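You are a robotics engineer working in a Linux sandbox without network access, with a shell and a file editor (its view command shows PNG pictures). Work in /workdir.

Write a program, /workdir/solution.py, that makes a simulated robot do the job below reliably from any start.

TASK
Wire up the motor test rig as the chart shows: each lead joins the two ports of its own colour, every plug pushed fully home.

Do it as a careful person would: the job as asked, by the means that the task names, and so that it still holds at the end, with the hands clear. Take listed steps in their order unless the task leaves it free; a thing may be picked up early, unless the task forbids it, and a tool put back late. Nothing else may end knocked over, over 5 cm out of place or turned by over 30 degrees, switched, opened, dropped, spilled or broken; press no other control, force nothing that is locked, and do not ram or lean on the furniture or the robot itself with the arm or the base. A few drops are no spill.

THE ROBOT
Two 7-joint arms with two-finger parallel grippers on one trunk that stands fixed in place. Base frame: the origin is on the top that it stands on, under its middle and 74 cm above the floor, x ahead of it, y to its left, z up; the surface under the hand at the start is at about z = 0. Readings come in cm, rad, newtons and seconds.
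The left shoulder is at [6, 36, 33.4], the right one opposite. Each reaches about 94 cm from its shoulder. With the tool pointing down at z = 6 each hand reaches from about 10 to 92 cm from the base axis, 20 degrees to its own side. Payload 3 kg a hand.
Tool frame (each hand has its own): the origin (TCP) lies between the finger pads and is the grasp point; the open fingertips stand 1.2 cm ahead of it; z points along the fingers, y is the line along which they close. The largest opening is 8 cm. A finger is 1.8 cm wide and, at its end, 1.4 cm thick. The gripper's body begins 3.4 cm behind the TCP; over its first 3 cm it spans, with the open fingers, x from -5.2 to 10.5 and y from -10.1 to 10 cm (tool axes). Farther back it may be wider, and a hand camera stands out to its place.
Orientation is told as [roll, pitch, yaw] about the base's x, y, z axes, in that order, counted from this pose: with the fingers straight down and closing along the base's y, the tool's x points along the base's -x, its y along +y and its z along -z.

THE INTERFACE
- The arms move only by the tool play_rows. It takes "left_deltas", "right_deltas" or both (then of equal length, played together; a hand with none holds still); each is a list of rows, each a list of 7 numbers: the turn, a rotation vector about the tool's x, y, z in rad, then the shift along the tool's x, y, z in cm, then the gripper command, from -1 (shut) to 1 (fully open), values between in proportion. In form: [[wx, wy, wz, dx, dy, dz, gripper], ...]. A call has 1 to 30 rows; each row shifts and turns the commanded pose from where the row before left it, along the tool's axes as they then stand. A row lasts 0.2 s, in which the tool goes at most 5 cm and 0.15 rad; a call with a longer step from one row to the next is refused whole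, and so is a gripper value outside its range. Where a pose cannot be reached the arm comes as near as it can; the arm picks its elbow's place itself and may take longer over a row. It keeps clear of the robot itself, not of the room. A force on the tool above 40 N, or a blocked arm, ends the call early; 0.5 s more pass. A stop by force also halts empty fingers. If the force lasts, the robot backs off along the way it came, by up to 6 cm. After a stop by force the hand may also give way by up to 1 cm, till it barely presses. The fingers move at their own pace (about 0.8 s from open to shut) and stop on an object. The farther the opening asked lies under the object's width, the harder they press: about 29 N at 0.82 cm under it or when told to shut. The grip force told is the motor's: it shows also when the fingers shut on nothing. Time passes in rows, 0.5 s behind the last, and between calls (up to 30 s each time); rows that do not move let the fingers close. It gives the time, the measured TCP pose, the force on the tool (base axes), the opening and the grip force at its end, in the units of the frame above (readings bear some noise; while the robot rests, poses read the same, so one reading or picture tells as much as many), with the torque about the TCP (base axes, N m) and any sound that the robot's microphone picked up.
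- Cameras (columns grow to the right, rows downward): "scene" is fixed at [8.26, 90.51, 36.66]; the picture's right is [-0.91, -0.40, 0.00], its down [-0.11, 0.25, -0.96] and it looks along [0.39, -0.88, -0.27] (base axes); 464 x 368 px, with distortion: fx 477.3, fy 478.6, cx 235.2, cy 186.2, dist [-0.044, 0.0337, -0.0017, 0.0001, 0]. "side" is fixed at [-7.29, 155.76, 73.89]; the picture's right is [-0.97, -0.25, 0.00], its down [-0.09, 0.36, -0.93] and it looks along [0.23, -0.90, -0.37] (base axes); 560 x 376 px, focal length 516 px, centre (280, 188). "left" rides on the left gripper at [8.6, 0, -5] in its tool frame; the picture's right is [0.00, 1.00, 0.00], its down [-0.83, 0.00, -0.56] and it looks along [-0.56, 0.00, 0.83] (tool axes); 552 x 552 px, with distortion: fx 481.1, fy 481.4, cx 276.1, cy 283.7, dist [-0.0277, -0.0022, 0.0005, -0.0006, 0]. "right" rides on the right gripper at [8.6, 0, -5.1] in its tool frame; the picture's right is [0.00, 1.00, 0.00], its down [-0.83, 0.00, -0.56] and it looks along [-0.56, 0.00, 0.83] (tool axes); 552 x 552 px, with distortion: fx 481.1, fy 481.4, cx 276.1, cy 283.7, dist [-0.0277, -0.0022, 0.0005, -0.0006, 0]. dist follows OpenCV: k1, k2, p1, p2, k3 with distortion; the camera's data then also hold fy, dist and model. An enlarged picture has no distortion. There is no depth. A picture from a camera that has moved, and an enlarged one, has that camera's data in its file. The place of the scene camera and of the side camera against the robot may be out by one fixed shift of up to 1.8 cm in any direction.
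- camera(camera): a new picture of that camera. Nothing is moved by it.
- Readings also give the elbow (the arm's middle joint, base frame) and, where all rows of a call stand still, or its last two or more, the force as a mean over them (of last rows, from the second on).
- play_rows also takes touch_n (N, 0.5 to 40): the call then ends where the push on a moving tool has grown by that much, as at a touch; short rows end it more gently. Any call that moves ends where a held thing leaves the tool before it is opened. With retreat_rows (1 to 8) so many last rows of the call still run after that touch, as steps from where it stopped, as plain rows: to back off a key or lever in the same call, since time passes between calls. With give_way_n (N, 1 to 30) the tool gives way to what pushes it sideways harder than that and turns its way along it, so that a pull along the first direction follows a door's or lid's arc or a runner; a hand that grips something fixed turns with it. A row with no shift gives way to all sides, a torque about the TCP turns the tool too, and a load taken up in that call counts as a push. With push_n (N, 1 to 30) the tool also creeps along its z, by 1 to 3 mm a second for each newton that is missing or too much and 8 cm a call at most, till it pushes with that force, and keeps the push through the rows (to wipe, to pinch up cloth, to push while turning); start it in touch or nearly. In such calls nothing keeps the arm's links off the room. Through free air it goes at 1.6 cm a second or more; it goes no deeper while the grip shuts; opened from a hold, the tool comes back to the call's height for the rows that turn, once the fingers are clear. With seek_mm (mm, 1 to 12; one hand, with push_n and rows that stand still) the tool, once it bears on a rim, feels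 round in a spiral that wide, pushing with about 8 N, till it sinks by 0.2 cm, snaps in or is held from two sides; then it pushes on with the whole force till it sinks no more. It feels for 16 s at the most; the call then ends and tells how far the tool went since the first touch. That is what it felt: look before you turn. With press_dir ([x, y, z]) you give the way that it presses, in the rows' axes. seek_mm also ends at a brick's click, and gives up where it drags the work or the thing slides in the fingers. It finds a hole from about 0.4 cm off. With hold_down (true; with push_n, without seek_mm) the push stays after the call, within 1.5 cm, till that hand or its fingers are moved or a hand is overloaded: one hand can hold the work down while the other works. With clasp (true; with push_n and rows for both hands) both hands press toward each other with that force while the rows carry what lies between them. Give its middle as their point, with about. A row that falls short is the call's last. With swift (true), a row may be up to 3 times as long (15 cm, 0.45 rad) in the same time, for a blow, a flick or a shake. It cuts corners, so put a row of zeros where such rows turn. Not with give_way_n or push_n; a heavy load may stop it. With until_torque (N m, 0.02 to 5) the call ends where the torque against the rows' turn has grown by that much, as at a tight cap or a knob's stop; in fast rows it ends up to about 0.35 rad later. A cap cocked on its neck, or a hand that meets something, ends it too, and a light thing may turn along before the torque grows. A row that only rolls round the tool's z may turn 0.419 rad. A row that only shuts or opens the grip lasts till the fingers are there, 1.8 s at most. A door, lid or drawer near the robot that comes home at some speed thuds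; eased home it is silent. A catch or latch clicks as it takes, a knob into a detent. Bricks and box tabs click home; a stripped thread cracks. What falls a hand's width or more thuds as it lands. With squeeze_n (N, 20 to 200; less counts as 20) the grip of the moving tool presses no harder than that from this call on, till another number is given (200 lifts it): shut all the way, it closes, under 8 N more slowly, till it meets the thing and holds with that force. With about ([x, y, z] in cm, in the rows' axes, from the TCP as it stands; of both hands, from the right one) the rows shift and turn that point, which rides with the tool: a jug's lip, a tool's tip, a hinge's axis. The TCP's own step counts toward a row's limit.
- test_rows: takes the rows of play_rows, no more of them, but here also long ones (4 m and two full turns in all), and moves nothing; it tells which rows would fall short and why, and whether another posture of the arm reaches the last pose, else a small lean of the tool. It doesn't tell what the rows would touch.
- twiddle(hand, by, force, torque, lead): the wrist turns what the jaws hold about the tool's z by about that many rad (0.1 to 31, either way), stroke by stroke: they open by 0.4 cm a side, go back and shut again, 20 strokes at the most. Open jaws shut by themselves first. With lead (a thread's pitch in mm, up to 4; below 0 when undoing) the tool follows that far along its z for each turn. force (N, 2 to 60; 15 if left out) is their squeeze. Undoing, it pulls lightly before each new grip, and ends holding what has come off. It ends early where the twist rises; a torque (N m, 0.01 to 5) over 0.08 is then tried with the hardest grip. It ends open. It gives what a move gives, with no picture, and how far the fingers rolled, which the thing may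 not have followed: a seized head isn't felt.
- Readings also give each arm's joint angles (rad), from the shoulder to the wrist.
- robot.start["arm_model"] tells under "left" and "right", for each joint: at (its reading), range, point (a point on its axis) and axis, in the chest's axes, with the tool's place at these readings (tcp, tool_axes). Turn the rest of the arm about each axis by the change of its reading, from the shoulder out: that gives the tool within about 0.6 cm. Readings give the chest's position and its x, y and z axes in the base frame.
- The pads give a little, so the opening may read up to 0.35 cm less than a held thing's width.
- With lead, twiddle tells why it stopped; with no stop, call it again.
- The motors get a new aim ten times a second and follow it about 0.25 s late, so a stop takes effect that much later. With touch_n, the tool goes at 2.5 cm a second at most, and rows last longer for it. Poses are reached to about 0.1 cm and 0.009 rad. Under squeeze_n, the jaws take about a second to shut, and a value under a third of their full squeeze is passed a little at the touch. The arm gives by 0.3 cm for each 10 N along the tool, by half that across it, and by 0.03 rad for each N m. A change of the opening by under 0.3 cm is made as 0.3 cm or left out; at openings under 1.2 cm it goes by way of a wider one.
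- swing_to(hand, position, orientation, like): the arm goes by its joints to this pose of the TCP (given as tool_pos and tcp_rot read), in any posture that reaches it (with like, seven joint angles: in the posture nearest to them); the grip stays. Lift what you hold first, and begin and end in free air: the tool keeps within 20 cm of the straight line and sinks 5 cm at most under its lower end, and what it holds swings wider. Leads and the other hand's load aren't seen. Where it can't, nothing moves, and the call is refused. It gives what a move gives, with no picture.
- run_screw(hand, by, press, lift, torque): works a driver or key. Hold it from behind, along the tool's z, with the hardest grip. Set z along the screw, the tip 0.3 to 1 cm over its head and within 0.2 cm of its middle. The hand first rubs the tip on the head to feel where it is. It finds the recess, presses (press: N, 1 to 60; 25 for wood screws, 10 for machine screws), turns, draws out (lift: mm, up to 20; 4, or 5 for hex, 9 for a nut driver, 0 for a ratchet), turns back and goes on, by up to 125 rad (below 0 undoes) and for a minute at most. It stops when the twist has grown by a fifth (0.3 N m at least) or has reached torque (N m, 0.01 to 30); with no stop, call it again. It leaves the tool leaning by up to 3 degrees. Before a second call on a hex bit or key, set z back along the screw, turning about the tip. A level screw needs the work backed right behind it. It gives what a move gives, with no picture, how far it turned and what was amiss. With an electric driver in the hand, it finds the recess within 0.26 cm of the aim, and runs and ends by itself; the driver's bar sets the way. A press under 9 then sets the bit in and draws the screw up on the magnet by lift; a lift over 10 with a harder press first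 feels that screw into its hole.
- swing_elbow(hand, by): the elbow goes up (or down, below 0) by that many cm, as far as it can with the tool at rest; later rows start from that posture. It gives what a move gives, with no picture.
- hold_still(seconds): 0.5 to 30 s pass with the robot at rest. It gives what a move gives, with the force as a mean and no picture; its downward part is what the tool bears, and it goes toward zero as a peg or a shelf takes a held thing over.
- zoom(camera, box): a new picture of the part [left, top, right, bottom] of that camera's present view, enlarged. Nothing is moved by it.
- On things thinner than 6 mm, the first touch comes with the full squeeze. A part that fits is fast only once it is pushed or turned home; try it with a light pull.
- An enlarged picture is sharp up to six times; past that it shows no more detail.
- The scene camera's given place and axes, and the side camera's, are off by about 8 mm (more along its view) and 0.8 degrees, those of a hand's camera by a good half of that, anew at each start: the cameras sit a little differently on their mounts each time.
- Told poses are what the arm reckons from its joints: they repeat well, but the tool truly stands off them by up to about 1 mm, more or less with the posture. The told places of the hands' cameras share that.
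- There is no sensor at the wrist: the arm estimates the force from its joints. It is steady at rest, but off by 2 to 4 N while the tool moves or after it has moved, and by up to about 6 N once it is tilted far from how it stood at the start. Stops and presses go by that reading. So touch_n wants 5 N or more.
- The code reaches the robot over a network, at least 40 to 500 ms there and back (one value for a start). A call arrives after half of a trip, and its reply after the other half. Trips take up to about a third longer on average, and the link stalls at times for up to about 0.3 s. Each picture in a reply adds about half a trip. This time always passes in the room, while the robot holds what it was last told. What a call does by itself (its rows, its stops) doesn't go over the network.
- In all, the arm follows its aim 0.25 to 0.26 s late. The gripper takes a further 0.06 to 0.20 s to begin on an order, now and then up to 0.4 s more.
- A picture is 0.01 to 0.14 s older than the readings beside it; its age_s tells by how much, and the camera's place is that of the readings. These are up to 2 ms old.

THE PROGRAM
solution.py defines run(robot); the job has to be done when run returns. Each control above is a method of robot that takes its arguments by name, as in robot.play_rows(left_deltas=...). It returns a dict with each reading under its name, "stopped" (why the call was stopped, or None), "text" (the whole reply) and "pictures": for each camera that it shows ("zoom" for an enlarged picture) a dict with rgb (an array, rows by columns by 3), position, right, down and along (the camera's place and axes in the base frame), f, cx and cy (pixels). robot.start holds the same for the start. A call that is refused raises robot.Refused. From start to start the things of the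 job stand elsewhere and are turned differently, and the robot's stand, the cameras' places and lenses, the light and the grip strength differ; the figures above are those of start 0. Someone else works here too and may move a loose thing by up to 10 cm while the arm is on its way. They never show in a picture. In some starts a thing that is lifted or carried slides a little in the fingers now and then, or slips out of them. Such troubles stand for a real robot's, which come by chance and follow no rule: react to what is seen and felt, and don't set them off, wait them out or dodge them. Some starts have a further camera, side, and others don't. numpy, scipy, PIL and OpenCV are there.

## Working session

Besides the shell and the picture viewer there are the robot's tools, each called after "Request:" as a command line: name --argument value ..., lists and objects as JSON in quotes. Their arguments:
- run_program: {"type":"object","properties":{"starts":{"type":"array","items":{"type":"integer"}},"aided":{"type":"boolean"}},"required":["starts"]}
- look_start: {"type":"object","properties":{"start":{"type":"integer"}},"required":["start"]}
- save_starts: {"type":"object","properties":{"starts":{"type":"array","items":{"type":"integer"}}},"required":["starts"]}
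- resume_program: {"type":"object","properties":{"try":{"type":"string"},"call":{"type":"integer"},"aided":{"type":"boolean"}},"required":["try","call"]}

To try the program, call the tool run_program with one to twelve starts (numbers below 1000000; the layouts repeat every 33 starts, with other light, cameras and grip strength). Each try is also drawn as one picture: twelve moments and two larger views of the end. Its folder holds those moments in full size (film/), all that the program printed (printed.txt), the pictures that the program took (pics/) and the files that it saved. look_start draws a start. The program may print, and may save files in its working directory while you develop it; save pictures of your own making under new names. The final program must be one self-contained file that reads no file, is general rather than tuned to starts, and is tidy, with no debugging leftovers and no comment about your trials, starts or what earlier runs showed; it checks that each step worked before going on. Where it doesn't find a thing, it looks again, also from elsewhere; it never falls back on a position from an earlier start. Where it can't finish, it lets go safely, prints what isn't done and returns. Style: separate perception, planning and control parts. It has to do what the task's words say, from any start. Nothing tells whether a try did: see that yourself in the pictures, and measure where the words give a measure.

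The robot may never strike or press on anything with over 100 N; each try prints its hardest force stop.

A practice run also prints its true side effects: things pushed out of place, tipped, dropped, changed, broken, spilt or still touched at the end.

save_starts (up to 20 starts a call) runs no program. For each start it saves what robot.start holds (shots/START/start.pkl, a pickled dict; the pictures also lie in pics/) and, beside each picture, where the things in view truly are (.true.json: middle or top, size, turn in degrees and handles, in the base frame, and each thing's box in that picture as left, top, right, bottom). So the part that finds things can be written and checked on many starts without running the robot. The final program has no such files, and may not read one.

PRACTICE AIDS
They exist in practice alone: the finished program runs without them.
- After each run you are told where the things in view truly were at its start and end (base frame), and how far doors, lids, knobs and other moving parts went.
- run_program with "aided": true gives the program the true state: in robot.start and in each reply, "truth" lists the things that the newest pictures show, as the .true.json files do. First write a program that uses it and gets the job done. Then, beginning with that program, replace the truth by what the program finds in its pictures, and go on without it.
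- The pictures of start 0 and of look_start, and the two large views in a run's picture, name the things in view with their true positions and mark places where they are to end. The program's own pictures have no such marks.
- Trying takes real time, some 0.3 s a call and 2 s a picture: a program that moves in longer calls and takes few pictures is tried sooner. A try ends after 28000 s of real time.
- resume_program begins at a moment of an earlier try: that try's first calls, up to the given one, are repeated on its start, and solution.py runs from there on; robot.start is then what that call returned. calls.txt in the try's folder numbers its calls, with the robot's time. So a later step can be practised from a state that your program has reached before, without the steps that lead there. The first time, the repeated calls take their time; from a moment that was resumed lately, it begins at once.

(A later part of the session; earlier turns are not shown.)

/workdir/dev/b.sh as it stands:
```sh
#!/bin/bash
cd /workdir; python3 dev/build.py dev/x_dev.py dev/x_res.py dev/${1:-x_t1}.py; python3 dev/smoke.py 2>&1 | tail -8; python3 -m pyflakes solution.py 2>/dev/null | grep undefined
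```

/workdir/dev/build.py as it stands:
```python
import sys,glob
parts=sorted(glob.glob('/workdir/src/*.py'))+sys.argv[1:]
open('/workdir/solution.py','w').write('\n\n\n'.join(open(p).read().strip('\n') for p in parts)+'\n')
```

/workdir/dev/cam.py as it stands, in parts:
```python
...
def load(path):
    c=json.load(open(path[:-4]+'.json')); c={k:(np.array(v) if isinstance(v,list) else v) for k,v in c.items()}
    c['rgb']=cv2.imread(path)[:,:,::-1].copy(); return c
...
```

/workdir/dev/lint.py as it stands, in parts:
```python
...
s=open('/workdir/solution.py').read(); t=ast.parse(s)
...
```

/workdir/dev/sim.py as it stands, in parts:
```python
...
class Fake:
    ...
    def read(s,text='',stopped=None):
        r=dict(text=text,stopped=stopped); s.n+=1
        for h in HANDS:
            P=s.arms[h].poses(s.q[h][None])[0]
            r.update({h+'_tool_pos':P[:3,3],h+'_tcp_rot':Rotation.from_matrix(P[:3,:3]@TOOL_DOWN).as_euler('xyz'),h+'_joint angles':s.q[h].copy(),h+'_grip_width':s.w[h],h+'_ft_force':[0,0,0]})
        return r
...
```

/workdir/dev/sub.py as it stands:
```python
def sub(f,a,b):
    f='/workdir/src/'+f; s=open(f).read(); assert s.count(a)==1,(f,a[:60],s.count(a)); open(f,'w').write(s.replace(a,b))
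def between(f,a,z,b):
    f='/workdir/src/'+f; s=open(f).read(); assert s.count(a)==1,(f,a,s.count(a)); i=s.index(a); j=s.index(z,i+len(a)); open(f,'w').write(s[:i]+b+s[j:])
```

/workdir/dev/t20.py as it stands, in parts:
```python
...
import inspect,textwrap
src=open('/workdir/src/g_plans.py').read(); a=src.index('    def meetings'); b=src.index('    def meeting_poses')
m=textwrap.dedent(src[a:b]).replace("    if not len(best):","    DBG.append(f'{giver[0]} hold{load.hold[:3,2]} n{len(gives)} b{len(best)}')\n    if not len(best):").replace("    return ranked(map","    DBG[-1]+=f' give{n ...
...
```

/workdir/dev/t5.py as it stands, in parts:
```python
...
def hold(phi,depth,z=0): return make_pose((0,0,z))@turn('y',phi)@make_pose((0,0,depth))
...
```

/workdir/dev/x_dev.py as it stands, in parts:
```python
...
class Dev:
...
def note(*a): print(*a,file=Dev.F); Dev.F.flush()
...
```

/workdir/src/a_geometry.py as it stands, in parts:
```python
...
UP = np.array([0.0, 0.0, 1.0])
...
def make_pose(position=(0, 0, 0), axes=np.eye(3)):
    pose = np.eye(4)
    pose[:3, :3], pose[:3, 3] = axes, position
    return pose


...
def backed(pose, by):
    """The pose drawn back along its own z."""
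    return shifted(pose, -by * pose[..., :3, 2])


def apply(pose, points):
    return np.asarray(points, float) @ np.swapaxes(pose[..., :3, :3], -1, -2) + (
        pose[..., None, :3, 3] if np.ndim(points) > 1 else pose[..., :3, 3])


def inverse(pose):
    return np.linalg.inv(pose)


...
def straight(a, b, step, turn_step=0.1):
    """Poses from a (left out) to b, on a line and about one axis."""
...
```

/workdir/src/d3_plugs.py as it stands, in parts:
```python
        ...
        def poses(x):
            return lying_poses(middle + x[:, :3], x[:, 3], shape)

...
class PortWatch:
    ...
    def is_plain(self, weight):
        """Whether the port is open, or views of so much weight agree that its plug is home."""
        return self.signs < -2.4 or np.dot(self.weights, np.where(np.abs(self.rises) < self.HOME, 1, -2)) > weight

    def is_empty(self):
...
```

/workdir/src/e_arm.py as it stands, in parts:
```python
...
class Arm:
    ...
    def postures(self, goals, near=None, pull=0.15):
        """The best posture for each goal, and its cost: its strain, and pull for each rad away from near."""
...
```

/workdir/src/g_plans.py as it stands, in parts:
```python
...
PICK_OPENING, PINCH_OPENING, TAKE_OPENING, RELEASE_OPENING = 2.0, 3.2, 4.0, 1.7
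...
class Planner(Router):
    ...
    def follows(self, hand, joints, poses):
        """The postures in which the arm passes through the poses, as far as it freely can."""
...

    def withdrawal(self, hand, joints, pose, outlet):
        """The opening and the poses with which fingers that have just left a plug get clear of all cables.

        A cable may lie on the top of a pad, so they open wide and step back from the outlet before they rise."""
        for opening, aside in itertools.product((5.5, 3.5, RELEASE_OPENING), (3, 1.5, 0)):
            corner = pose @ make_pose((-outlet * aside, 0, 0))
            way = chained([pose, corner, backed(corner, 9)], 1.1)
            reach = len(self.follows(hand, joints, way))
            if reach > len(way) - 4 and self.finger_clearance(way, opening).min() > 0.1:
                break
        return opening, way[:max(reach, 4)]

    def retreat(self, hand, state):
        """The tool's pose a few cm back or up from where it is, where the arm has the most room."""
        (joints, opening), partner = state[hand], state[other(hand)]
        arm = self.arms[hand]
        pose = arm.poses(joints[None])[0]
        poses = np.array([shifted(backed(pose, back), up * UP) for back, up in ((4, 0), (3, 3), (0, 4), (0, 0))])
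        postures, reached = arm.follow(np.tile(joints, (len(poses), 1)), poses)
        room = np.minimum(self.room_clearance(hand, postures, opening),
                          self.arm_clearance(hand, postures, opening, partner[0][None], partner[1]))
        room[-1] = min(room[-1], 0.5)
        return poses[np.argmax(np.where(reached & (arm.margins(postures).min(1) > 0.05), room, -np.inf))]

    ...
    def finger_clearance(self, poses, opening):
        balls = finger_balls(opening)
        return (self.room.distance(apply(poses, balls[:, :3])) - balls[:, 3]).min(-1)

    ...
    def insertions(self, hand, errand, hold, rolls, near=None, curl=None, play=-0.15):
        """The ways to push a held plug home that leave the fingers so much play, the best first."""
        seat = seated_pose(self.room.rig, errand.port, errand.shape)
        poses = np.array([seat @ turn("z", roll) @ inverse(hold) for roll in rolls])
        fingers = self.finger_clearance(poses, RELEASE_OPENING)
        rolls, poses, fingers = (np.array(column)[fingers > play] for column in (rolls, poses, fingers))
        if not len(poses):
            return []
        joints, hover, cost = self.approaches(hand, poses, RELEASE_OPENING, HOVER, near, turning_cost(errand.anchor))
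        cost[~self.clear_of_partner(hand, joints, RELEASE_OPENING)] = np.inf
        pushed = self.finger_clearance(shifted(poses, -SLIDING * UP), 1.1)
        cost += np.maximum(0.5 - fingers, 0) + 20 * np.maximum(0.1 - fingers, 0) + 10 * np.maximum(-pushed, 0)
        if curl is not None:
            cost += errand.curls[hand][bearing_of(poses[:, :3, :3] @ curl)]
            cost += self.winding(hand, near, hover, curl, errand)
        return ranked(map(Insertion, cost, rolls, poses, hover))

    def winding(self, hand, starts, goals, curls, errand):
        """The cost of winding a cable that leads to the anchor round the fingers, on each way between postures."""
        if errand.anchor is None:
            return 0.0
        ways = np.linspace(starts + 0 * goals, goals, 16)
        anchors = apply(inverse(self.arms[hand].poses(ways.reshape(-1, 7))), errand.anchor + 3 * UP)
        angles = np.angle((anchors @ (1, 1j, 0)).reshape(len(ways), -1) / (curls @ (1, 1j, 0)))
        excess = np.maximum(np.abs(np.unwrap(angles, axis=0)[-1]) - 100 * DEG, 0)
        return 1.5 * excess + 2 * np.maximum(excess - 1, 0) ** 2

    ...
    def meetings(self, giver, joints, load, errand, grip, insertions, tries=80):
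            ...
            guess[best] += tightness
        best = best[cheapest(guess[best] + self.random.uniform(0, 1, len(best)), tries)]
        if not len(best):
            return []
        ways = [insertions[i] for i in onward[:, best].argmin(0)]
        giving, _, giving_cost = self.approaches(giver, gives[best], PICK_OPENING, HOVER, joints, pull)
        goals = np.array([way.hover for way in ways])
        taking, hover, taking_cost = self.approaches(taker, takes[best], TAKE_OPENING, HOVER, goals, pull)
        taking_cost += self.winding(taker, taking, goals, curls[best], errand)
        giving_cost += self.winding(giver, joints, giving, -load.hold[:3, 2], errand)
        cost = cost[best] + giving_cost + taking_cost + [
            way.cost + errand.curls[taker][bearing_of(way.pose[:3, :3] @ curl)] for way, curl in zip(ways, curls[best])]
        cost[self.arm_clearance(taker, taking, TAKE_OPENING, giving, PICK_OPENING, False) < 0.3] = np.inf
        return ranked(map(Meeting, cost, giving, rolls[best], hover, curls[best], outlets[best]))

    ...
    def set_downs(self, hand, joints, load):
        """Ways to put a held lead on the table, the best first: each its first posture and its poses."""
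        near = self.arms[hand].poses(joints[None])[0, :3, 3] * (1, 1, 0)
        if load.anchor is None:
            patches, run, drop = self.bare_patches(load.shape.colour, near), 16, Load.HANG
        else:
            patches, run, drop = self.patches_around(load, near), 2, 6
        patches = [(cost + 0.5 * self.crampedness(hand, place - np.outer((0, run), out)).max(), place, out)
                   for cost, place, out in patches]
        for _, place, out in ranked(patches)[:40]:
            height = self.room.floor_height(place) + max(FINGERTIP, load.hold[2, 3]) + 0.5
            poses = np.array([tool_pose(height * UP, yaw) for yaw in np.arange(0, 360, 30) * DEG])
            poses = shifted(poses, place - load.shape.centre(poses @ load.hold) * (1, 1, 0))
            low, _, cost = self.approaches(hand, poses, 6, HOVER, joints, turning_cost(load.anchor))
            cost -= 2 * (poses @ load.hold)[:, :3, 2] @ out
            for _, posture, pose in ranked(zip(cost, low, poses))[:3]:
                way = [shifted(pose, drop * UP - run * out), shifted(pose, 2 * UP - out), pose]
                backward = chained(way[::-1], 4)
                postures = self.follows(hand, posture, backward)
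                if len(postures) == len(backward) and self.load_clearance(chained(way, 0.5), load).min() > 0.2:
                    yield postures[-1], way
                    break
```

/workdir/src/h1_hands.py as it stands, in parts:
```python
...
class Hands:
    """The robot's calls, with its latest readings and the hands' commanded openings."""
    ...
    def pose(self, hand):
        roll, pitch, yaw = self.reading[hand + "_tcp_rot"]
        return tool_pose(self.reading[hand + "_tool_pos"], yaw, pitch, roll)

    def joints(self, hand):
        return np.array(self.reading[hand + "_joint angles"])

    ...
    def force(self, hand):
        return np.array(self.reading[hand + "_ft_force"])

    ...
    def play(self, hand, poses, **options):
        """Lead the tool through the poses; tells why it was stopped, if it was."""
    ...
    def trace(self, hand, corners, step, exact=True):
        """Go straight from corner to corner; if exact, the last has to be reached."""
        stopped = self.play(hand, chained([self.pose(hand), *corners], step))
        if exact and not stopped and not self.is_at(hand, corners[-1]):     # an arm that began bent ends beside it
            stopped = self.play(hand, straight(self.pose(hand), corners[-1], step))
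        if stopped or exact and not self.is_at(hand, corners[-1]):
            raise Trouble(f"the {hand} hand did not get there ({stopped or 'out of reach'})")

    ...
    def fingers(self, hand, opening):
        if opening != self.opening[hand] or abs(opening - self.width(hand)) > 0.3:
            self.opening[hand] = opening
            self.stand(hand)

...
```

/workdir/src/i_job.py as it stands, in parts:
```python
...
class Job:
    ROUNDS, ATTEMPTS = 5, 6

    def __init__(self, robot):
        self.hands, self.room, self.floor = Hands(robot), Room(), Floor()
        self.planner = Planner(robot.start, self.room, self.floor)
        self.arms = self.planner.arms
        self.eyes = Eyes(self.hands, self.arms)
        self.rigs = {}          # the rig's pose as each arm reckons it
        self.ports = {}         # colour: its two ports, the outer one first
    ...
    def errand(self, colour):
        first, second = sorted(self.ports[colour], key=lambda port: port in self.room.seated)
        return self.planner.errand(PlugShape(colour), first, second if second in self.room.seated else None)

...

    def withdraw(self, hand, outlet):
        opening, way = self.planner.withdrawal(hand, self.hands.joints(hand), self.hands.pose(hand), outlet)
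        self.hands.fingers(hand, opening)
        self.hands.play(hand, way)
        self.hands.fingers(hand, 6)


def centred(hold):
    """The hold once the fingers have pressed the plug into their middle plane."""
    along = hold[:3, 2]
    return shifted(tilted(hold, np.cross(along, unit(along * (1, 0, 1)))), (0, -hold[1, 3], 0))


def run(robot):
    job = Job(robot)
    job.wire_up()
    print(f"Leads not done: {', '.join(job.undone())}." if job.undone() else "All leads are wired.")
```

```bash
cd /workdir && cat src/f_room.py && cat dev/x_dev.py | head -150
```

```text
class Room:
    """What stands around the hands. Distances have each thing's safety margin taken off."""

    def __init__(self):
        self.rig = None
        self.chart = None
        self.seated = {}        # the ports that hold a plug: the direction in which its cable leaves
        self.pairs = []         # the pairs of ports that a lead is to join

    def chart_distance(self, points):
        """Till the chart is found, the whole far side of the bench counts as taken."""
        if self.chart is None:
            x, side, z = points[..., 0] - 45, -np.inf, points[..., 2]
        else:
            x, y, z = np.moveaxis(apply(inverse(self.chart), points), -1, 0)
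            side = np.abs(y) - CHART_WIDTH / 2
        face = z * np.sin(CHART_LEAN) - x * np.cos(CHART_LEAN)
        outside = np.stack(np.broadcast_arrays(face, side, z - CHART_HEIGHT), -1)
        return length(np.maximum(outside, 0)) + np.minimum(outside.max(-1), 0) - 1.0

    def rig_distance(self, points):
        if self.rig is None:
            return points[..., 2] - 6
        local = apply(inverse(self.rig), points)
        distances = [box_distance(local, *box) for box in [RIG_PLATE] + RIG_PARTS]
        distances += [box_distance(local, port, port + 3.0 * UP) - 0.6 for port in PORT_PLACES[list(self.seated)]]
        return np.min(distances, 0)

    def port(self, index):
        return apply(self.rig, PORT_PLACES[index])

    def loop_distance(self, points):
        """The distance from where the plugged leads may stand; they yield, but are best kept away from."""
        distances = [np.full(points.shape[:-1], 99.0)]
        for ports in (ports for ports in self.pairs if set(ports) <= set(self.seated)):
            corners = np.array([self.port(port) + far * self.seated[port] for port in ports for far in (0, 6)])
            distances.append(box_distance(points, corners.min(0), corners.max(0) + 5 * UP) - 2)
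        return np.min(distances, 0)

    @staticmethod
    def fixed_distance(points):
        """The table, the robot's stand and the bounds of the work space."""
        x, y, z = np.moveaxis(points, -1, 0)
        mirrored = np.stack([x, np.abs(y), z], -1)
        return np.min([z, y + 53, 74 - x,
                       box_distance(points, (-20, -2, 0), (2, 2, 12)) - 3.8,
                       box_distance(points, (-30, 0, 0), (-3, 0, 100)) - 5.5,
                       box_distance(mirrored, (-5, 36, 0), (6, 36, 8)) - 10.5,
                       box_distance(mirrored, (6, 36, 0), (6, 36, 30)) - 10.1,
                       length(mirrored - (6, 36, 33)) - 14.0,
                       box_distance(points, (14, 41, 0), (80, 80, 3.5)),
                       box_distance(points, (14, 52, 0), (80, 80, 14)),
                       box_distance(points, (47, 41, 0), (80, 80, 27))], 0)

    def distance(self, points):
        return np.min([self.fixed_distance(points), self.chart_distance(points), self.rig_distance(points)], 0)

    def floor_height(self, points):
        """The height of the table or of the rig's plate under the points."""
        return RIG_PLATE[1][2] * (box_distance(apply(inverse(self.rig), points) * (1, 1, 0), *RIG_PLATE) < 0.02)

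    def in_sight(self, points, eye):
        """Whether nothing stands on the points or between them and the eye."""
        rays = unit(eye - points)
        return np.min([self.distance(points + d * rays) for d in np.arange(0, 5, 0.7)], 0) > -0.1


class Load:
    """A plug in a hand. Its lead either hangs free or ends in a port, the anchor."""

    HANG = 25.0
    TETHER = CABLE_LENGTH - 4.5

    def __init__(self, shape, hold, anchor=None, curl=np.zeros(3), outlet=0):
        self.shape, self.hold, self.anchor = shape, hold, anchor
        self.curl = curl        # the side to which the cable tends, in the tool's axes
        self.outlet = outlet    # the sign of the tool's x where the cable comes out from between the fingers

    def leeway(self, room, poses):
        """How far the hand may still go before the plug strikes, the cable pulls, or its free end catches."""
        tip, end = np.moveaxis(self.shape.points(poses @ self.hold, 0, self.shape.end), 1, 0)
        rows = [room.distance(tip) - 2, room.loop_distance(tip)]
        if self.anchor is not None:
            return rows + [self.TETHER - length(end - self.anchor - 3.3 * UP)]
        foot = end - 21 * UP
        return rows + [end[:, 2] - self.HANG,
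                       np.min([room.rig_distance(foot), room.loop_distance(foot), room.chart_distance(foot)], 0) - 3]


class Router:
    """Checks postures against the room and the other arm, and finds ways between them."""

    ROOMY = 1.5

    def __init__(self, start, room):
        self.arms = {hand: Arm(start, hand) for hand in HANDS}
        self.room = room
        self.random = np.random.default_rng(0)

    def room_clearance(self, hand, joints, opening, fingers=True):
        centres, radii = self.arms[hand].balls(joints, opening)
        return (self.room.distance(centres) - radii)[:, 0 if fingers else FINGER_BALLS:-1].min(1)

    @staticmethod
    def hand_clearance(distance, poses, opening):
        balls = hand_balls(opening)
        return (distance(apply(poses, balls[:, :3])) - balls[:, 3]).min(-1)

    def arm_clearance(self, hand, joints, opening, partner_joints, partner_opening, fingers=True):
        return ball_gap(*self.arms[hand].balls(joints, opening),
                        *self.arms[other(hand)].balls(partner_joints, partner_opening), fingers)

    def route(self, hand, state, goal, load=None):
        """Postures on a free way from the arm's state to the goal posture, or None.

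        state gives each hand's (joints, opening)."""
        arm = self.arms[hand]
        (start, opening), (partner, partner_opening) = state[hand], state[other(hand)]

        def measures(joints):
            poses, points, _ = arm.frames(joints)
            return np.array([self.room_clearance(hand, joints, opening) - self.ROOMY,
                             self.arm_clearance(hand, joints, opening, partner[None], partner_opening) - 2.5,
                             10 * (arm.margins(joints).min(1) - 0.12),
                             points[:, 3, 1] * arm.side - 12,
                             self.hand_clearance(self.room.loop_distance, poses, opening),
                             *(load.leeway(self.room, poses) if load else ())])

        floor = np.minimum(measures(np.array([start, goal])).min(1) - 0.15, 0)

        def faults(joints, spare=0.0):
            return length(np.maximum(floor[:, None] + spare - measures(joints), 0).T)

        ways = [joint_line(start, goal)]
        while faults(ways[-1][::4]).any() or faults(ways[-1]).any():
            if len(ways) == 40:
                ways.sort(key=lambda way: faults(way[::3]).sum())
                eased = (way for trial in ways[:4] if (way := self.eased(trial, faults)) is not None)
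                return next((self.corners(arm, way, faults) for way in eased), None)
            ways.append(self.trial_way(arm, start, goal, min(len(ways) / 20, 1.0)))
        return self.corners(arm, ways[-1], faults)

    @staticmethod
    def eased(way, faults):
        """The way bent, step by step, till it has no faults; or None."""
        share = np.linspace(0, 1, len(way))
        spare = np.tile(1.2 * np.sqrt(share * (1 - share)), 8)
        for round_ in range(30):
            probes = way + 0.01 * np.eye(8, 7, -1)[:, None]
            levels = faults(probes.reshape(-1, 7), spare).reshape(8, -1)
            slopes = (levels[1:] - levels[0]).T / 0.01
            moves = -slopes * (levels[0] / ((slopes ** 2).sum(1) + 9))[:, None]
            blend = np.exp(-((share[:, None] - share) / (0.1 + 0.1 * (round_ % 2))) ** 2) * (levels[0] + 0.01)
            moves = blend @ moves / blend.sum(1, keepdims=True) * np.minimum(8 * share * (1 - share), 1)[:, None]
            way = way + moves / max(1, np.abs(moves).max() / 0.15)
            way[1:-1] = (way[:-2] + 6 * way[1:-1] + way[2:]) / 8
            run = np.r_[0, np.cumsum(length(np.diff(way, axis=0)))]
            way = np.column_stack([np.interp(share * run[-1], run, joint) for joint in way.T])
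            if not faults(way).any():
                return way
        return None

    def trial_way(self, arm, start, goal, spread):
        """A way on which the tool keeps to a straight line but for a random bulge."""
        joints = joint_line(start, goal)
        share = np.linspace(0, 1, len(joints))[:, None]
        bulge = np.sin(np.pi * share) ** self.random.uniform(0.6, 1)
        ends = arm.poses(np.array([start, goal]))[:, :3, 3]
        detour = self.random.normal((-3, 3 * arm.side, 5), 7) * spread * self.random.uniform()
        places = ends[0] + share * (ends[1] - ends[0]) + bulge * detour
        inner = (joints + bulge * self.random.normal(0, 0.5 * spread, 7))[1:-1]
        for _ in range(4):
            goals = arm.poses(inner)
            goals[:, :3, 3] = places[1:-1]
            inner = arm.step(inner, goals, turning=0.15)[0]
        return np.vstack([start, inner, goal])

    @staticmethod
    def corners(arm, way, faults):
        """As few postures of the way as keep each swing between them short and free."""
        corners, at = [], 0
        while at < len(way) - 1:
            to = len(way) - 1
            while to > at + 1:
                if np.abs(way[to] - way[at]).max() < 1.3:
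                    line = joint_line(way[at], way[to])
                    heights = arm.poses(line)[:, 2, 3]
                    if heights.min() > min(heights[0], heights[-1]) - 3 and not faults(line).any():
                        break
                to = at + max(1, (to - at) * 4 // 5)
            corners.append(way[to])
            at = to
        return corners


def joint_line(start, goal):
    return np.linspace(start, goal, int(np.clip(np.abs(goal - start).max() / 0.04, 12, 70)))
import pickle,time,traceback,functools
np.set_printoptions(precision=2,suppress=True,linewidth=200)
class Dev:
    F=None; n=0; robot=None; fits=[]; job=None; truth=None; depth=0; quiet=False; states=[]
def note(*a): print(*a,file=Dev.F); Dev.F.flush()
class Spy:
    def __init__(s,r): s.r=r; s.start=r.start; s.Refused=r.Refused
    def __getattr__(s,name):
        def f(**k):
            Dev.n+=1
            try: r=getattr(s.r,name)(**k)
            except s.Refused as e: note(f'   #{Dev.n} {name} REFUSED',str(e)[:300]); raise
            if 'truth' in r and r['truth']: Dev.truth=r['truth']
            if 'stopped' in r and 'left_tool_pos' in r:
                h=k.get('hand') or ('left' if 'left_deltas' in k else 'right')
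                extra=[l for l in r['text'].splitlines() if l.startswith('heard') or 'short' in l or 'slid' in l]
                o={a:b for a,b in k.items() if a not in('hand','left_deltas','right_deltas','position','orientation','like','press_dir','about')}
                if not Dev.quiet or r['stopped']: note(f'   #{Dev.n} t{r["t"]:.0f} {name[:4]} {h[0]}',np.array(r[h+'_tool_pos']),np.round(np.array(r[h+'_tcp_rot'])/DEG).astype(int),'w',r[h+'_grip_width'],'F',np.array(r[h+'_ft_force']).round(0),o or '',(r['stopped'] or '').split('; the commanded')[0].split('hand): ')[-1],' '.join(extra)[:300])
            else: note(f'   #{Dev.n} {name}',k)
            return r
        return f
def brief(a):
    if isinstance(a,PlugShape): return a.colour
    if isinstance(a,Errand): return f'{a.shape.colour}>{a.port}'
    if isinstance(a,Load): return f'curl{a.curl}'
    if isinstance(a,(str,int,np.integer)): return str(a)
    return '.'
def trace(cls,name):
    f=getattr(cls,name)
    @functools.wraps(f)
    def g(self,*a,**k):
        note(f'> {name}',*map(brief,a),'cpu',round(time.process_time()))
        return f(self,*a,**k)
    setattr(cls,name,g)
def pack(v):
    ok,b=cv2.imencode('.jpg',v.image.astype(np.uint8)[:,:,::-1],[cv2.IMWRITE_JPEG_QUALITY,97,cv2.IMWRITE_JPEG_SAMPLING_FACTOR,cv2.IMWRITE_JPEG_SAMPLING_FACTOR_444])
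    return dict(jpg=b,pose=v.pose,focal=v.focal,centre=v.centre,dist=v.dist,**v.dev)
_vi=View.__init__
def _vinit(s,picture,mount=np.eye(4),balls=((),()),palette=None,*a,**k):
    _vi(s,picture,mount,balls,palette,*a,**k); s.dev=dict(span=(a or (42,))[0],balls=balls,palette=palette and dict(vars(palette)),n=Dev.n,truth=Dev.truth,tools=Dev.job and {h:(Dev.job.hands.pose(h),Dev.job.hands.width(h)) for h in HANDS})
View.__init__=_vinit
def logged(kind,views,shape,guess,pose,fit,**more):
    d=inverse(guess)@pose; c=apply(pose,(0,0,-shape.end/2))
    T=[t for t in (Dev.truth or []) if t['name']==shape.colour+' plug']
    t=min(T,key=lambda t:length(c-t['centre'])) if T else None
    held=kind in('hold','blade'); t=None if kind not in('rest','near') else t
    note('   fit',len(Dev.fits),kind,shape.colour,*(('tip',pose[:3,3],'tilt',np.round(pose[:2,2]/DEG),'abs',round((np.arctan2(pose[1,0],pose[0,0])/DEG+90)%180-90)) if held else (c,'slope',round(np.arcsin(pose[2,2])/DEG))),'moved',shape.centre(d)+shape.middle*UP,d[:2,2],'roll',round(np.arctan2(d[1,0],d[0,0])/DEG),'fit',np.round(fit,2),*(('| err',c-t['centre'],t['tilt']) if t and length(c-t['centre'])<4 else ()))
    Dev.fits.append(dict(kind=kind,views=[pack(v) for v in views],colour=shape.colour,guess=guess,pose=pose,fits=fit,n=Dev.n,**more))
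def caller(): return traceback.extract_stack()[-3].name
_fit,_track,_rest,_blade=fit_plug,track_plug,locate_resting_plug,track_blade
def fit_plug(views,doubts,shape,guess,spread,*a):
    r=_fit(views,doubts,shape,guess,spread,*a)
    if caller()=='pick_up': logged('near',views,shape,guess,*r)
    return r
def track_plug(view,doubt,shape,hold,spread):
    r=_track(view,doubt,shape,hold,spread); logged('over' if caller()=='hand_over' else 'hold',[view],shape,hold,*r); return r
def locate_resting_plug(views,shape,guess,room):
    r=_rest(views,shape,guess,room); logged('rest',views,shape,guess,*r); return r
def track_blade(V,shape,hold):
    r=_blade(V,shape,hold); logged('blade',V,shape,hold,*r); return r
_tap=Job.tap
def _ltap(s,hand,plug):
    Dev.quiet=True
    try: r=_tap(s,hand,plug)
    finally: Dev.quiet=False
    m=min((shifted(seated_pose(s.room.rig,p,PlugShape('white')),.92*UP) for p in (8,9)),key=lambda m:length((m-r)[:3,3])); d=inverse(m)@r; e=inverse(m)@plug
    note(f'   #{Dev.n} tap want',e[:2,3],'got',d[:3,3],'tw',round((np.arctan2(d[1,0],d[0,0])/DEG+90)%180-90),'F',np.round(s.hands.reading[hand+'_ft_force']),'snap'*s.hands.heard('snap')); return r
Job.tap=_ltap
_ld=Job.lay_down
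def _lld(s,hand,errand,ways):
    w=_ld(s,hand,errand,ways); c=w.pose[:3,:3]@s.loads[hand].curl; note('   curl',round(np.arctan2(c[1],c[0])/DEG)%360); return w
Job.lay_down=_lld
_up=Planner.useful_picks
def _lup(s,errand,plug,curl):
    r=_up(s,errand,plug,curl)
    if not r:
        note('   no useful pick; picks:',len(s.picks(errand.shape,plug)),'state',len(Dev.states))
        Dev.states.append(dict(colour=errand.shape.colour,port=errand.port,anchor_port=errand.anchor_port,plug=plug,curl=curl,room=pickle.dumps(vars(s.room)),seen=s.floor.seen.astype(np.float16),shares={k:v.astype(np.float16) for k,v in s.floor.shares.items()},mishaps=s.mishaps))
    return r
Planner.useful_picks=_lup
for _n in [n for n in vars(Job) if n not in('__init__','go','go_to_any','rest','look_at','wired','errand','grasp','hover','take_up','let_go','tap','look_from_side','go_over_port','disc_offset','attempt','loose_plugs','look_for','loosen','withdraw','undone','push_home','draw_out','ROUNDS','ATTEMPTS') and not n.startswith('__') and callable(getattr(Job,n)) and not isinstance(vars(Job)[n],staticmethod)]: trace(Job,_n)
def snap(tag,point=None):
    J=Dev.job; R=J.hands.robot
    try:
        h=min(HANDS,key=lambda h:J.hands.pose(h)[2,3]); p=J.hands.pose(h)[:3,3]
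        note('   SNAP',tag); R.camera(camera=h); R.camera(camera=other(h))
        v=View(R.start['pictures']['scene']); u=np.clip(v.project(p*(1,1,.6)),(70,70),(394,298)); R.zoom(camera='scene',box=[int(x) for x in np.r_[u-70,u+70]])
    except Exception as e: note('snap failed',e)
_rec=Job.recover
def _lrec(s):
    if any(np.abs(s.hands.joints(h)-s.planner.rests[h]).max()>.1 for h in HANDS): snap('recover')
    return _rec(s)
Job.recover=_lrec
_sd=Job.set_down
def _lsd(s,hand):
    had=hand in s.loads; c=had and s.loads[hand].shape.colour; r=_sd(s,hand)
    if had: note('   set down at',s.spots[c])
    return r
Job.set_down=_lsd
_do=Job.disc_offset
def _ldo(s,hand,place):
    r=_do(s,hand,place); note('   disc',r); return r
Job.disc_offset=_ldo
def dev_run(robot,body):
    Dev.F=open('log.txt','w')
    try:
        Dev.job=Job(Spy(robot)); body(Dev.job)
    except Exception as e:
        traceback.print_exc(file=Dev.F); print('EXC',str(e)[:100])
    if Dev.job: pickle.dump((Dev.job.rigs,[pack(v) for v in getattr(Dev.job,'port_views',[])],dict(Dev.job.room.seated)),open('ports.pkl','wb'))
    pickle.dump(Dev.snaps,open('snaps.pkl','wb')); pickle.dump(Dev.zooms,open('zooms.pkl','wb'))
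    pickle.dump(Dev.states,open('states.pkl','wb'))
    pickle.dump(Dev.fits,open('fits.pkl','wb')); Dev.F.close()

_ti=PortWatch.take_in
def _lti(s,view,rig):
    before=s.signs; _ti(s,view,rig); s.fits=[round(s.signs-before,1)]; s.open=s.signs<-2.4; c=apply(rig,PORT_PLACES[s.port]); T=[round(t['centre'][2]-c[2]-1.05,1) for t in Dev.truth or () if 'plug' in t['name'] and length((t['centre']-c)[:2])<.6]
    Dev.zooms.append((s.port,dict(pack(view),rig=rig,who=caller(),rise=s.rises[-1],fit=s.fits[-1],weight=s.weights[-1],open=s.open,true=T)))
    if not s.open: note('   port',s.port,np.round([s.rises[-1],s.fits[-1],s.weights[-1]],2),T)
PortWatch.take_in=_lti
_print=print; Dev.msgs=[]
def print(*a,**k):
    if 'file' in k: return _print(*a,**k)
    m=' '.join(map(str,a)); note('TROUBLE',m); Dev.msgs.append(f'#{Dev.n} '+m.replace(' lead:',':').replace('the ','').replace('no plug can be taken where it lies','NG').split('; commanded')[0][:60])
_ic=Hands.is_caught
def _lic(s,hand):
    r=_ic(s,hand); note('   caught',r); return r
Hands.is_caught=_lic

Dev.snaps={}; Dev.zooms=[]
_cn=Job.connect
def _lcn(s,errand):
    Dev.snaps[Dev.n]=pickle.dumps(dict(rigs=s.rigs,ports=s.ports,spots=s.spots,room=vars(s.room),mounts=s.eyes.mounts,palettes={h:vars(p) for h,p in s.eyes.palettes.items()},mishaps=s.planner.mishaps,laid=s.planner.laid)); return _cn(s,errand)
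Job.connect=_lcn
def restore(job,blob):
    S=pickle.loads(blob); job.rigs,job.ports,job.spots=S['rigs'],S['ports'],S['spots']; vars(job.room).update(S['room']); job.eyes.mounts=S['mounts']; job.planner.mishaps=S['mishaps']; job.planner.laid=S['laid']
    for h,d in S['palettes'].items(): P=job.eyes.palettes[h]=Palette.__new__(Palette); vars(P).update(d)
    for h in HANDS: job.hands.opening[h]=min(8,job.hands.width(h))
```

```bash
cd /workdir && ls; ls runs 2>/dev/null | tail -8; for n in 086 087 088; do for d in */${n}_*; do echo == $d; cut -c1-170 $d/printed.txt | head -30; done; done; grep -n CABLE_LENGTH src/b_things.py; cat dev/tw.py
```

```text
dev
pics
runs
shots
solution.py
src
start0
085_start108
085_start109
085_start110
085_start111
085_start112
086_start104
087_start104
088_start91
== runs/086_start104
start [36.12  1.79  5.49] Ftool [ 0.1  0.3 -0.3] 1.54  []
up3.4 [36.04  1.56  8.65] Ftool [1.1 1.  0.7] 1.54  []
open 5.5 [36.06  1.56  8.64] Ftool [1.2 0.4 0.5] 5.53  []
aside [35.33 -1.29  8.64] Ftool [-2.4  1.6  0.2] 5.55  []
up [35.2  -1.26 11.92] Ftool [-2.6  1.5  2.7] 5.55 stopped in row 9 (right hand): the force on the tool changed []
== runs/087_start104
start [36.12  1.79  5.49] Ftool [ 0.1  0.3 -0.3] 1.54  []
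rise [36.06  1.61  7.54] Ftool [0.8 0.8 0.2] 1.52 stopped in row 7 (right hand): the force on the tool changed []
down [36.05  1.67  6.47] Ftool [-0.1  0.7  0.6] 1.52  []
open 5.5 [36.06  1.67  6.48] Ftool [-0.1  0.   0.6] 5.51  []
aside (3, 0, 0) [35.31 -0.98  6.53] Ftool [-3.   1.4 -0.2] 5.53 stopped in row 7 (right hand): the force on the tool changed []
open 1.7 [36.14  1.65  6.33] Ftool [1.  0.3 0.1] 1.73  []
up [35.95  1.29 18.66] Ftool [0.2 0.5 0.7] 1.71  []
== runs/088_start91
start [36.13  1.65  5.31] Ftool [-3.4 -0.5  0.7] 1.74  []
rise [36.06  1.54  7.31] Ftool [-1.6 -0.7  1. ] 1.74 stopped in row 7 (right hand): the force on the tool changed []
down [36.11  1.51  6.27] Ftool [-0.3 -1.1 -1.3] 1.76  []
open 5.5 [36.09  1.51  6.27] Ftool [-0.8 -0.3 -0.3] 5.55  []
aside (3, 0, 0) [36.08 -0.18  6.24] Ftool [-2.5 -0.1 -0.2] 5.55 stopped in row 6 (right hand): the force on the tool changed []
open 1.7 [36.1   1.47  6.24] Ftool [-1.8 -0.8 -0. ] 1.76  []
up [36.03  0.95 18.23] Ftool [-1.   1.1  2. ] 1.76  []
6:CABLE_LENGTH = 22.0
exec(open('/workdir/dev/env.py').read())
import re
rows=[]
for f in sorted(glob.glob('runs/07[5-8]_*/log.txt')+glob.glob('runs/08[4-9]_*/log.txt')+glob.glob('runs/09*_*/log.txt')):
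    B=open(f).read().split('> connect ')[1:]
    for b in B:
        if '> hand_over' not in b or '> lay_down' in b.split('> recover')[0]: continue
        b=re.split(r'> (?:recover|check_ports)',b)[0]
        head=b.split()[0]; g=re.search(r'> hand_over (\w)',b)[1]
        def poses(t,h): return [tool_pose(np.fromstring(m[2],sep=' '),*(np.fromstring(m[3],sep=' ')[::-1]*DEG)) for m in re.finditer(r'#(\d+) t\d+ \w+ '+h+r' \[(.*?)\] \[(.*?)\]',t)]
        pre,post=b.split('> hand_over',1)
        P=poses(pre,g)[-1:]+poses(post.split('fit ')[0],g)
        def tw(P): return sum(Rotation.from_matrix(b[:3,:3]@a[:3,:3].T).as_rotvec()[2] for a,b in zip(P,P[1:]))/DEG
        if P[0][2,3]>16: continue
        t='l' if g=='r' else 'r'; T=0
        if '> plug_in' in post:
            a,c=post.split('> plug_in',1); T=tw(poses(a,t)[-1:]+poses(re.split('> (?:twist_home|leave_plug|tap_for)',c)[0],t))
        out=('POP ' if 'pop' in b else '')+('FORCE ' if 'passed its limit' in post else '')+' '.join(re.findall(r'TROUBLE .*?: (.{30})',b))
        rows.append((f[5:-8],re.search(r'#(\d+)',post)[1],head,round(tw(P)),round(T),out))
G=np.array([(r[3],r[4]) for r in rows]); bad=np.array([bool(re.search('POP|FORCE',r[5])) for r in rows]); tr=np.array([bool(r[5].strip()) for r in rows])
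for name,x in (('giver',abs(G[:,0])),('taker',abs(G[:,1])),('sum',abs(G.sum(1)))):
    print(name,[(lo,int(((x>=lo)&(x<hi)).sum()),int(bad[(x>=lo)&(x<hi)].sum()),int(tr[(x>=lo)&(x<hi)].sum())) for lo,hi in zip((0,45,90,135,180,240),(45,90,135,180,240,999))])
for r in rows:
    if re.search('POP|FORCE',r[5]): print(*r)
```

```bash
cd /workdir && cat dev/sub.py && cat > /tmp/e1.py <<'EOF'
exec(open('/workdir/dev/sub.py').read())
sub('d3_plugs.py','''        return self.signs < -2.4 or np.dot(self.weights, np.where(np.abs(self.rises) < self.HOME, 1, -2)) > weight
''','''        home = np.dot(self.weights, np.where(np.abs(self.rises) < self.HOME, 1, -2)) > weight
        return self.signs < -3.1 or self.signs > 1 and home
''')
between('g_plans.py','    def withdrawal(self','    def retreat(self','''    def withdrawals(self, hand, joints, pose, outlet):
        """Ways for fingers that have just left a plug to get clear of all cables: each an opening,
        a step aside, and the poses of a rise till a cable that hung on them would be taut.

        A cable may lie on the top of a pad, so on the first they open wide and step back from the outlet."""
        first = [(opening, -outlet * aside, 0) for opening in (5.5, 3.5, RELEASE_OPENING) for aside in (3, 1.5, 0)]
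        others = [(RELEASE_OPENING, 0, 0), (3.5, 3 if outlet > 0 else -3, 0), (3.5, 0, 3), (3.5, 0, -3), (3.5, 3, 0)]
        for options in [first] + [[option] for option in others]:
            for opening, *aside in options:
                corner = pose @ make_pose((*aside, 0))
                step, rise = straight(pose, corner, 1.1), straight(corner, backed(corner, 16), 0.55)
                rise = rise[:max(len(self.follows(hand, joints, [*step, *rise])) - len(step), 4)]
                free = len(rise) > 10 and self.finger_clearance(np.vstack([step, rise]), opening).min() > 0.1
                if free or (opening, *aside) == first[-1]:
                    yield opening, step, rise
                    break

''')
sub('g_plans.py','''    def winding(self, hand, starts, goals, curls, errand):
        """The cost of winding a cable that leads to the anchor round the fingers, on each way between postures."""
        if errand.anchor is None:
            return 0.0
        ways = np.linspace(starts + 0 * goals, goals, 16)
        anchors = apply(inverse(self.arms[hand].poses(ways.reshape(-1, 7))), errand.anchor + 3 * UP)
        angles = np.angle((anchors @ (1, 1j, 0)).reshape(len(ways), -1) / (curls @ (1, 1j, 0)))
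''','''    def winding(self, hand, starts, goals, curls, anchor):
        """The cost of winding a cable that leads to the anchor round the fingers, on each way between postures."""
        if anchor is None:
            return 0.0
        ways = np.linspace(starts + 0 * goals, goals, 16)
        anchors = apply(inverse(self.arms[hand].poses(ways.reshape(-1, 7))), anchor + 3 * UP)
        angles = np.angle((anchors @ (1, 1j, 0)).reshape(len(ways), -1) * (curls @ (1, -1j, 0)))
''')
sub('g_plans.py','self.winding(hand, near, hover, curl, errand)','self.winding(hand, near, hover, curl, errand.anchor)')
sub('g_plans.py','self.winding(taker, taking, goals, curls[best], errand)','self.winding(taker, taking, goals, curls[best], errand.anchor)')
sub('g_plans.py','self.winding(giver, joints, giving, -load.hold[:3, 2], errand)','self.winding(giver, joints, giving, -load.hold[:3, 2], errand.anchor)')
sub('g_plans.py','''            cost -= 2 * (poses @ load.hold)[:, :3, 2] @ out
''','''            cost += self.winding(hand, joints, low, tail, load.anchor) - 2 * (poses @ load.hold)[:, :3, 2] @ out
''')
sub('g_plans.py','''        near = self.arms[hand].poses(joints[None])[0, :3, 3] * (1, 1, 0)
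        if load.anchor is None:
''','''        near = self.arms[hand].poses(joints[None])[0, :3, 3] * (1, 1, 0)
        tail = load.curl if load.hold[2, 2] > 0.7 else -load.hold[:3, 2]
        if load.anchor is None:
''')
between('i_job.py','    def withdraw(self','def centred(','''    def withdraw(self, hand, outlet):
        """Rise from between the cables; where one hangs on a finger, go back and try another way."""
        start, taken = self.hands.pose(hand), None
        for opening, step, rise in self.planner.withdrawals(hand, self.hands.joints(hand), start, outlet):
            if taken is not None:
                self.hands.trace(hand, [taken[0], start], 1.1, exact=False)
            self.hands.fingers(hand, opening)
            self.hands.play(hand, np.vstack([step, rise[:2]]))
            taken = rise
            if not self.hands.play(hand, rise[2:], touch_n=5):
                break
        else:
            self.hands.play(hand, straight(self.hands.pose(hand), taken[-1], 0.3))
        self.hands.fingers(hand, 6)


''')
sub('i_job.py','ROUNDS, ATTEMPTS = 5, 6','ROUNDS, ATTEMPTS = 7, 6')
EOF
python3 /tmp/e1.py; sed -n '/^def straight/,/^def [a-z]*_[a-z]/p' src/a_geometry.py | head -40
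```

```text
def sub(f,a,b):
    f='/workdir/src/'+f; s=open(f).read(); assert s.count(a)==1,(f,a[:60],s.count(a)); open(f,'w').write(s.replace(a,b))
def between(f,a,z,b):
    f='/workdir/src/'+f; s=open(f).read(); assert s.count(a)==1,(f,a,s.count(a)); i=s.index(a); j=s.index(z,i+len(a)); open(f,'w').write(s[:i]+b+s[j:])
def straight(a, b, step, turn_step=0.1):
    """Poses from a (left out) to b, on a line and about one axis."""
    spin = Rotation.from_matrix(b[:3, :3] @ a[:3, :3].T).as_rotvec()
    shift = b[:3, 3] - a[:3, 3]
    count = int(np.ceil(max(length(shift) / step, length(spin) / turn_step, 1e-3)))
    return np.array([make_pose(a[:3, 3] + s * shift, Rotation.from_rotvec(s * spin).as_matrix() @ a[:3, :3])
                     for s in np.arange(1, count + 1) / count])


def chained(corners, step):
    """Poses from the first corner (left out) straight through all the others."""
    return np.concatenate([straight(a, b, step) for a, b in zip(corners, corners[1:])])


def box_distance(points, low, high):
```

```bash
cd /workdir && cat >> dev/x_dev.py <<'EOF'
_pl=Hands.play
def _lpl(s,hand,poses,**o):
    r=_pl(s,hand,poses,**o)
    if r and o.get('touch_n')==5:
        note('   GUARD',(s.force(hand)@s.pose(hand)[:3,:3]).round(1)); Dev.msgs.append(f'#{Dev.n} G'); s.robot.camera(camera=hand)
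    return r
Hands.play=_lpl
EOF
python3 dev/build.py && python3 dev/lint.py; bash dev/b.sh x_t1; cat dev/smoke.py | head -30; cat dev/sims.sh
```

```text
undefined set() 2572 lines
smoke ok: first call play_rows
import runpy,pickle,os,tempfile,dis,builtins
os.chdir(tempfile.mkdtemp())
class R:
    class Refused(Exception): pass
    start=pickle.load(open('/workdir/shots/0/start.pkl','rb'))
    def __getattr__(s,n):
        def f(**k): raise SystemExit('smoke ok: first call '+n)
        return f
G=runpy.run_path('/workdir/solution.py')
def walk(c):
    for i in dis.get_instructions(c):
        if i.opname=='LOAD_GLOBAL' and i.argval not in G and not hasattr(builtins,i.argval): print('UNDEFINED',i.argval,'in',c.co_name)
    for k in c.co_consts:
        if hasattr(k,'co_code'): walk(k)
walk(compile(open('/workdir/solution.py').read(),'s','exec'))
import re
src=open('/workdir/solution.py').read()
for owner,cls in (('hands','Hands'),('planner','Planner'),('eyes','Eyes'),('room','Room'),('floor','Floor')):
    for n in set(re.findall(r'self\.'+owner+r'\.(\w+)\(',src)):
        if not hasattr(G[cls],n): print('NO METHOD',cls,n)
G['run'](R())
#!/bin/bash
cd /workdir; export OMP_NUM_THREADS=1 OPENBLAS_NUM_THREADS=1
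printf '%s\n' "$@" | xargs -P2 -n1 python3 dev/sim.py 2>&1 | sed -e 's/there is no way to the/NW/g; s/arm found no way back/NB/g; s/   set down/ sd/g; s/hand did not get there/NT/g; s/the //g' | cut -c1-420 | sort -n
```

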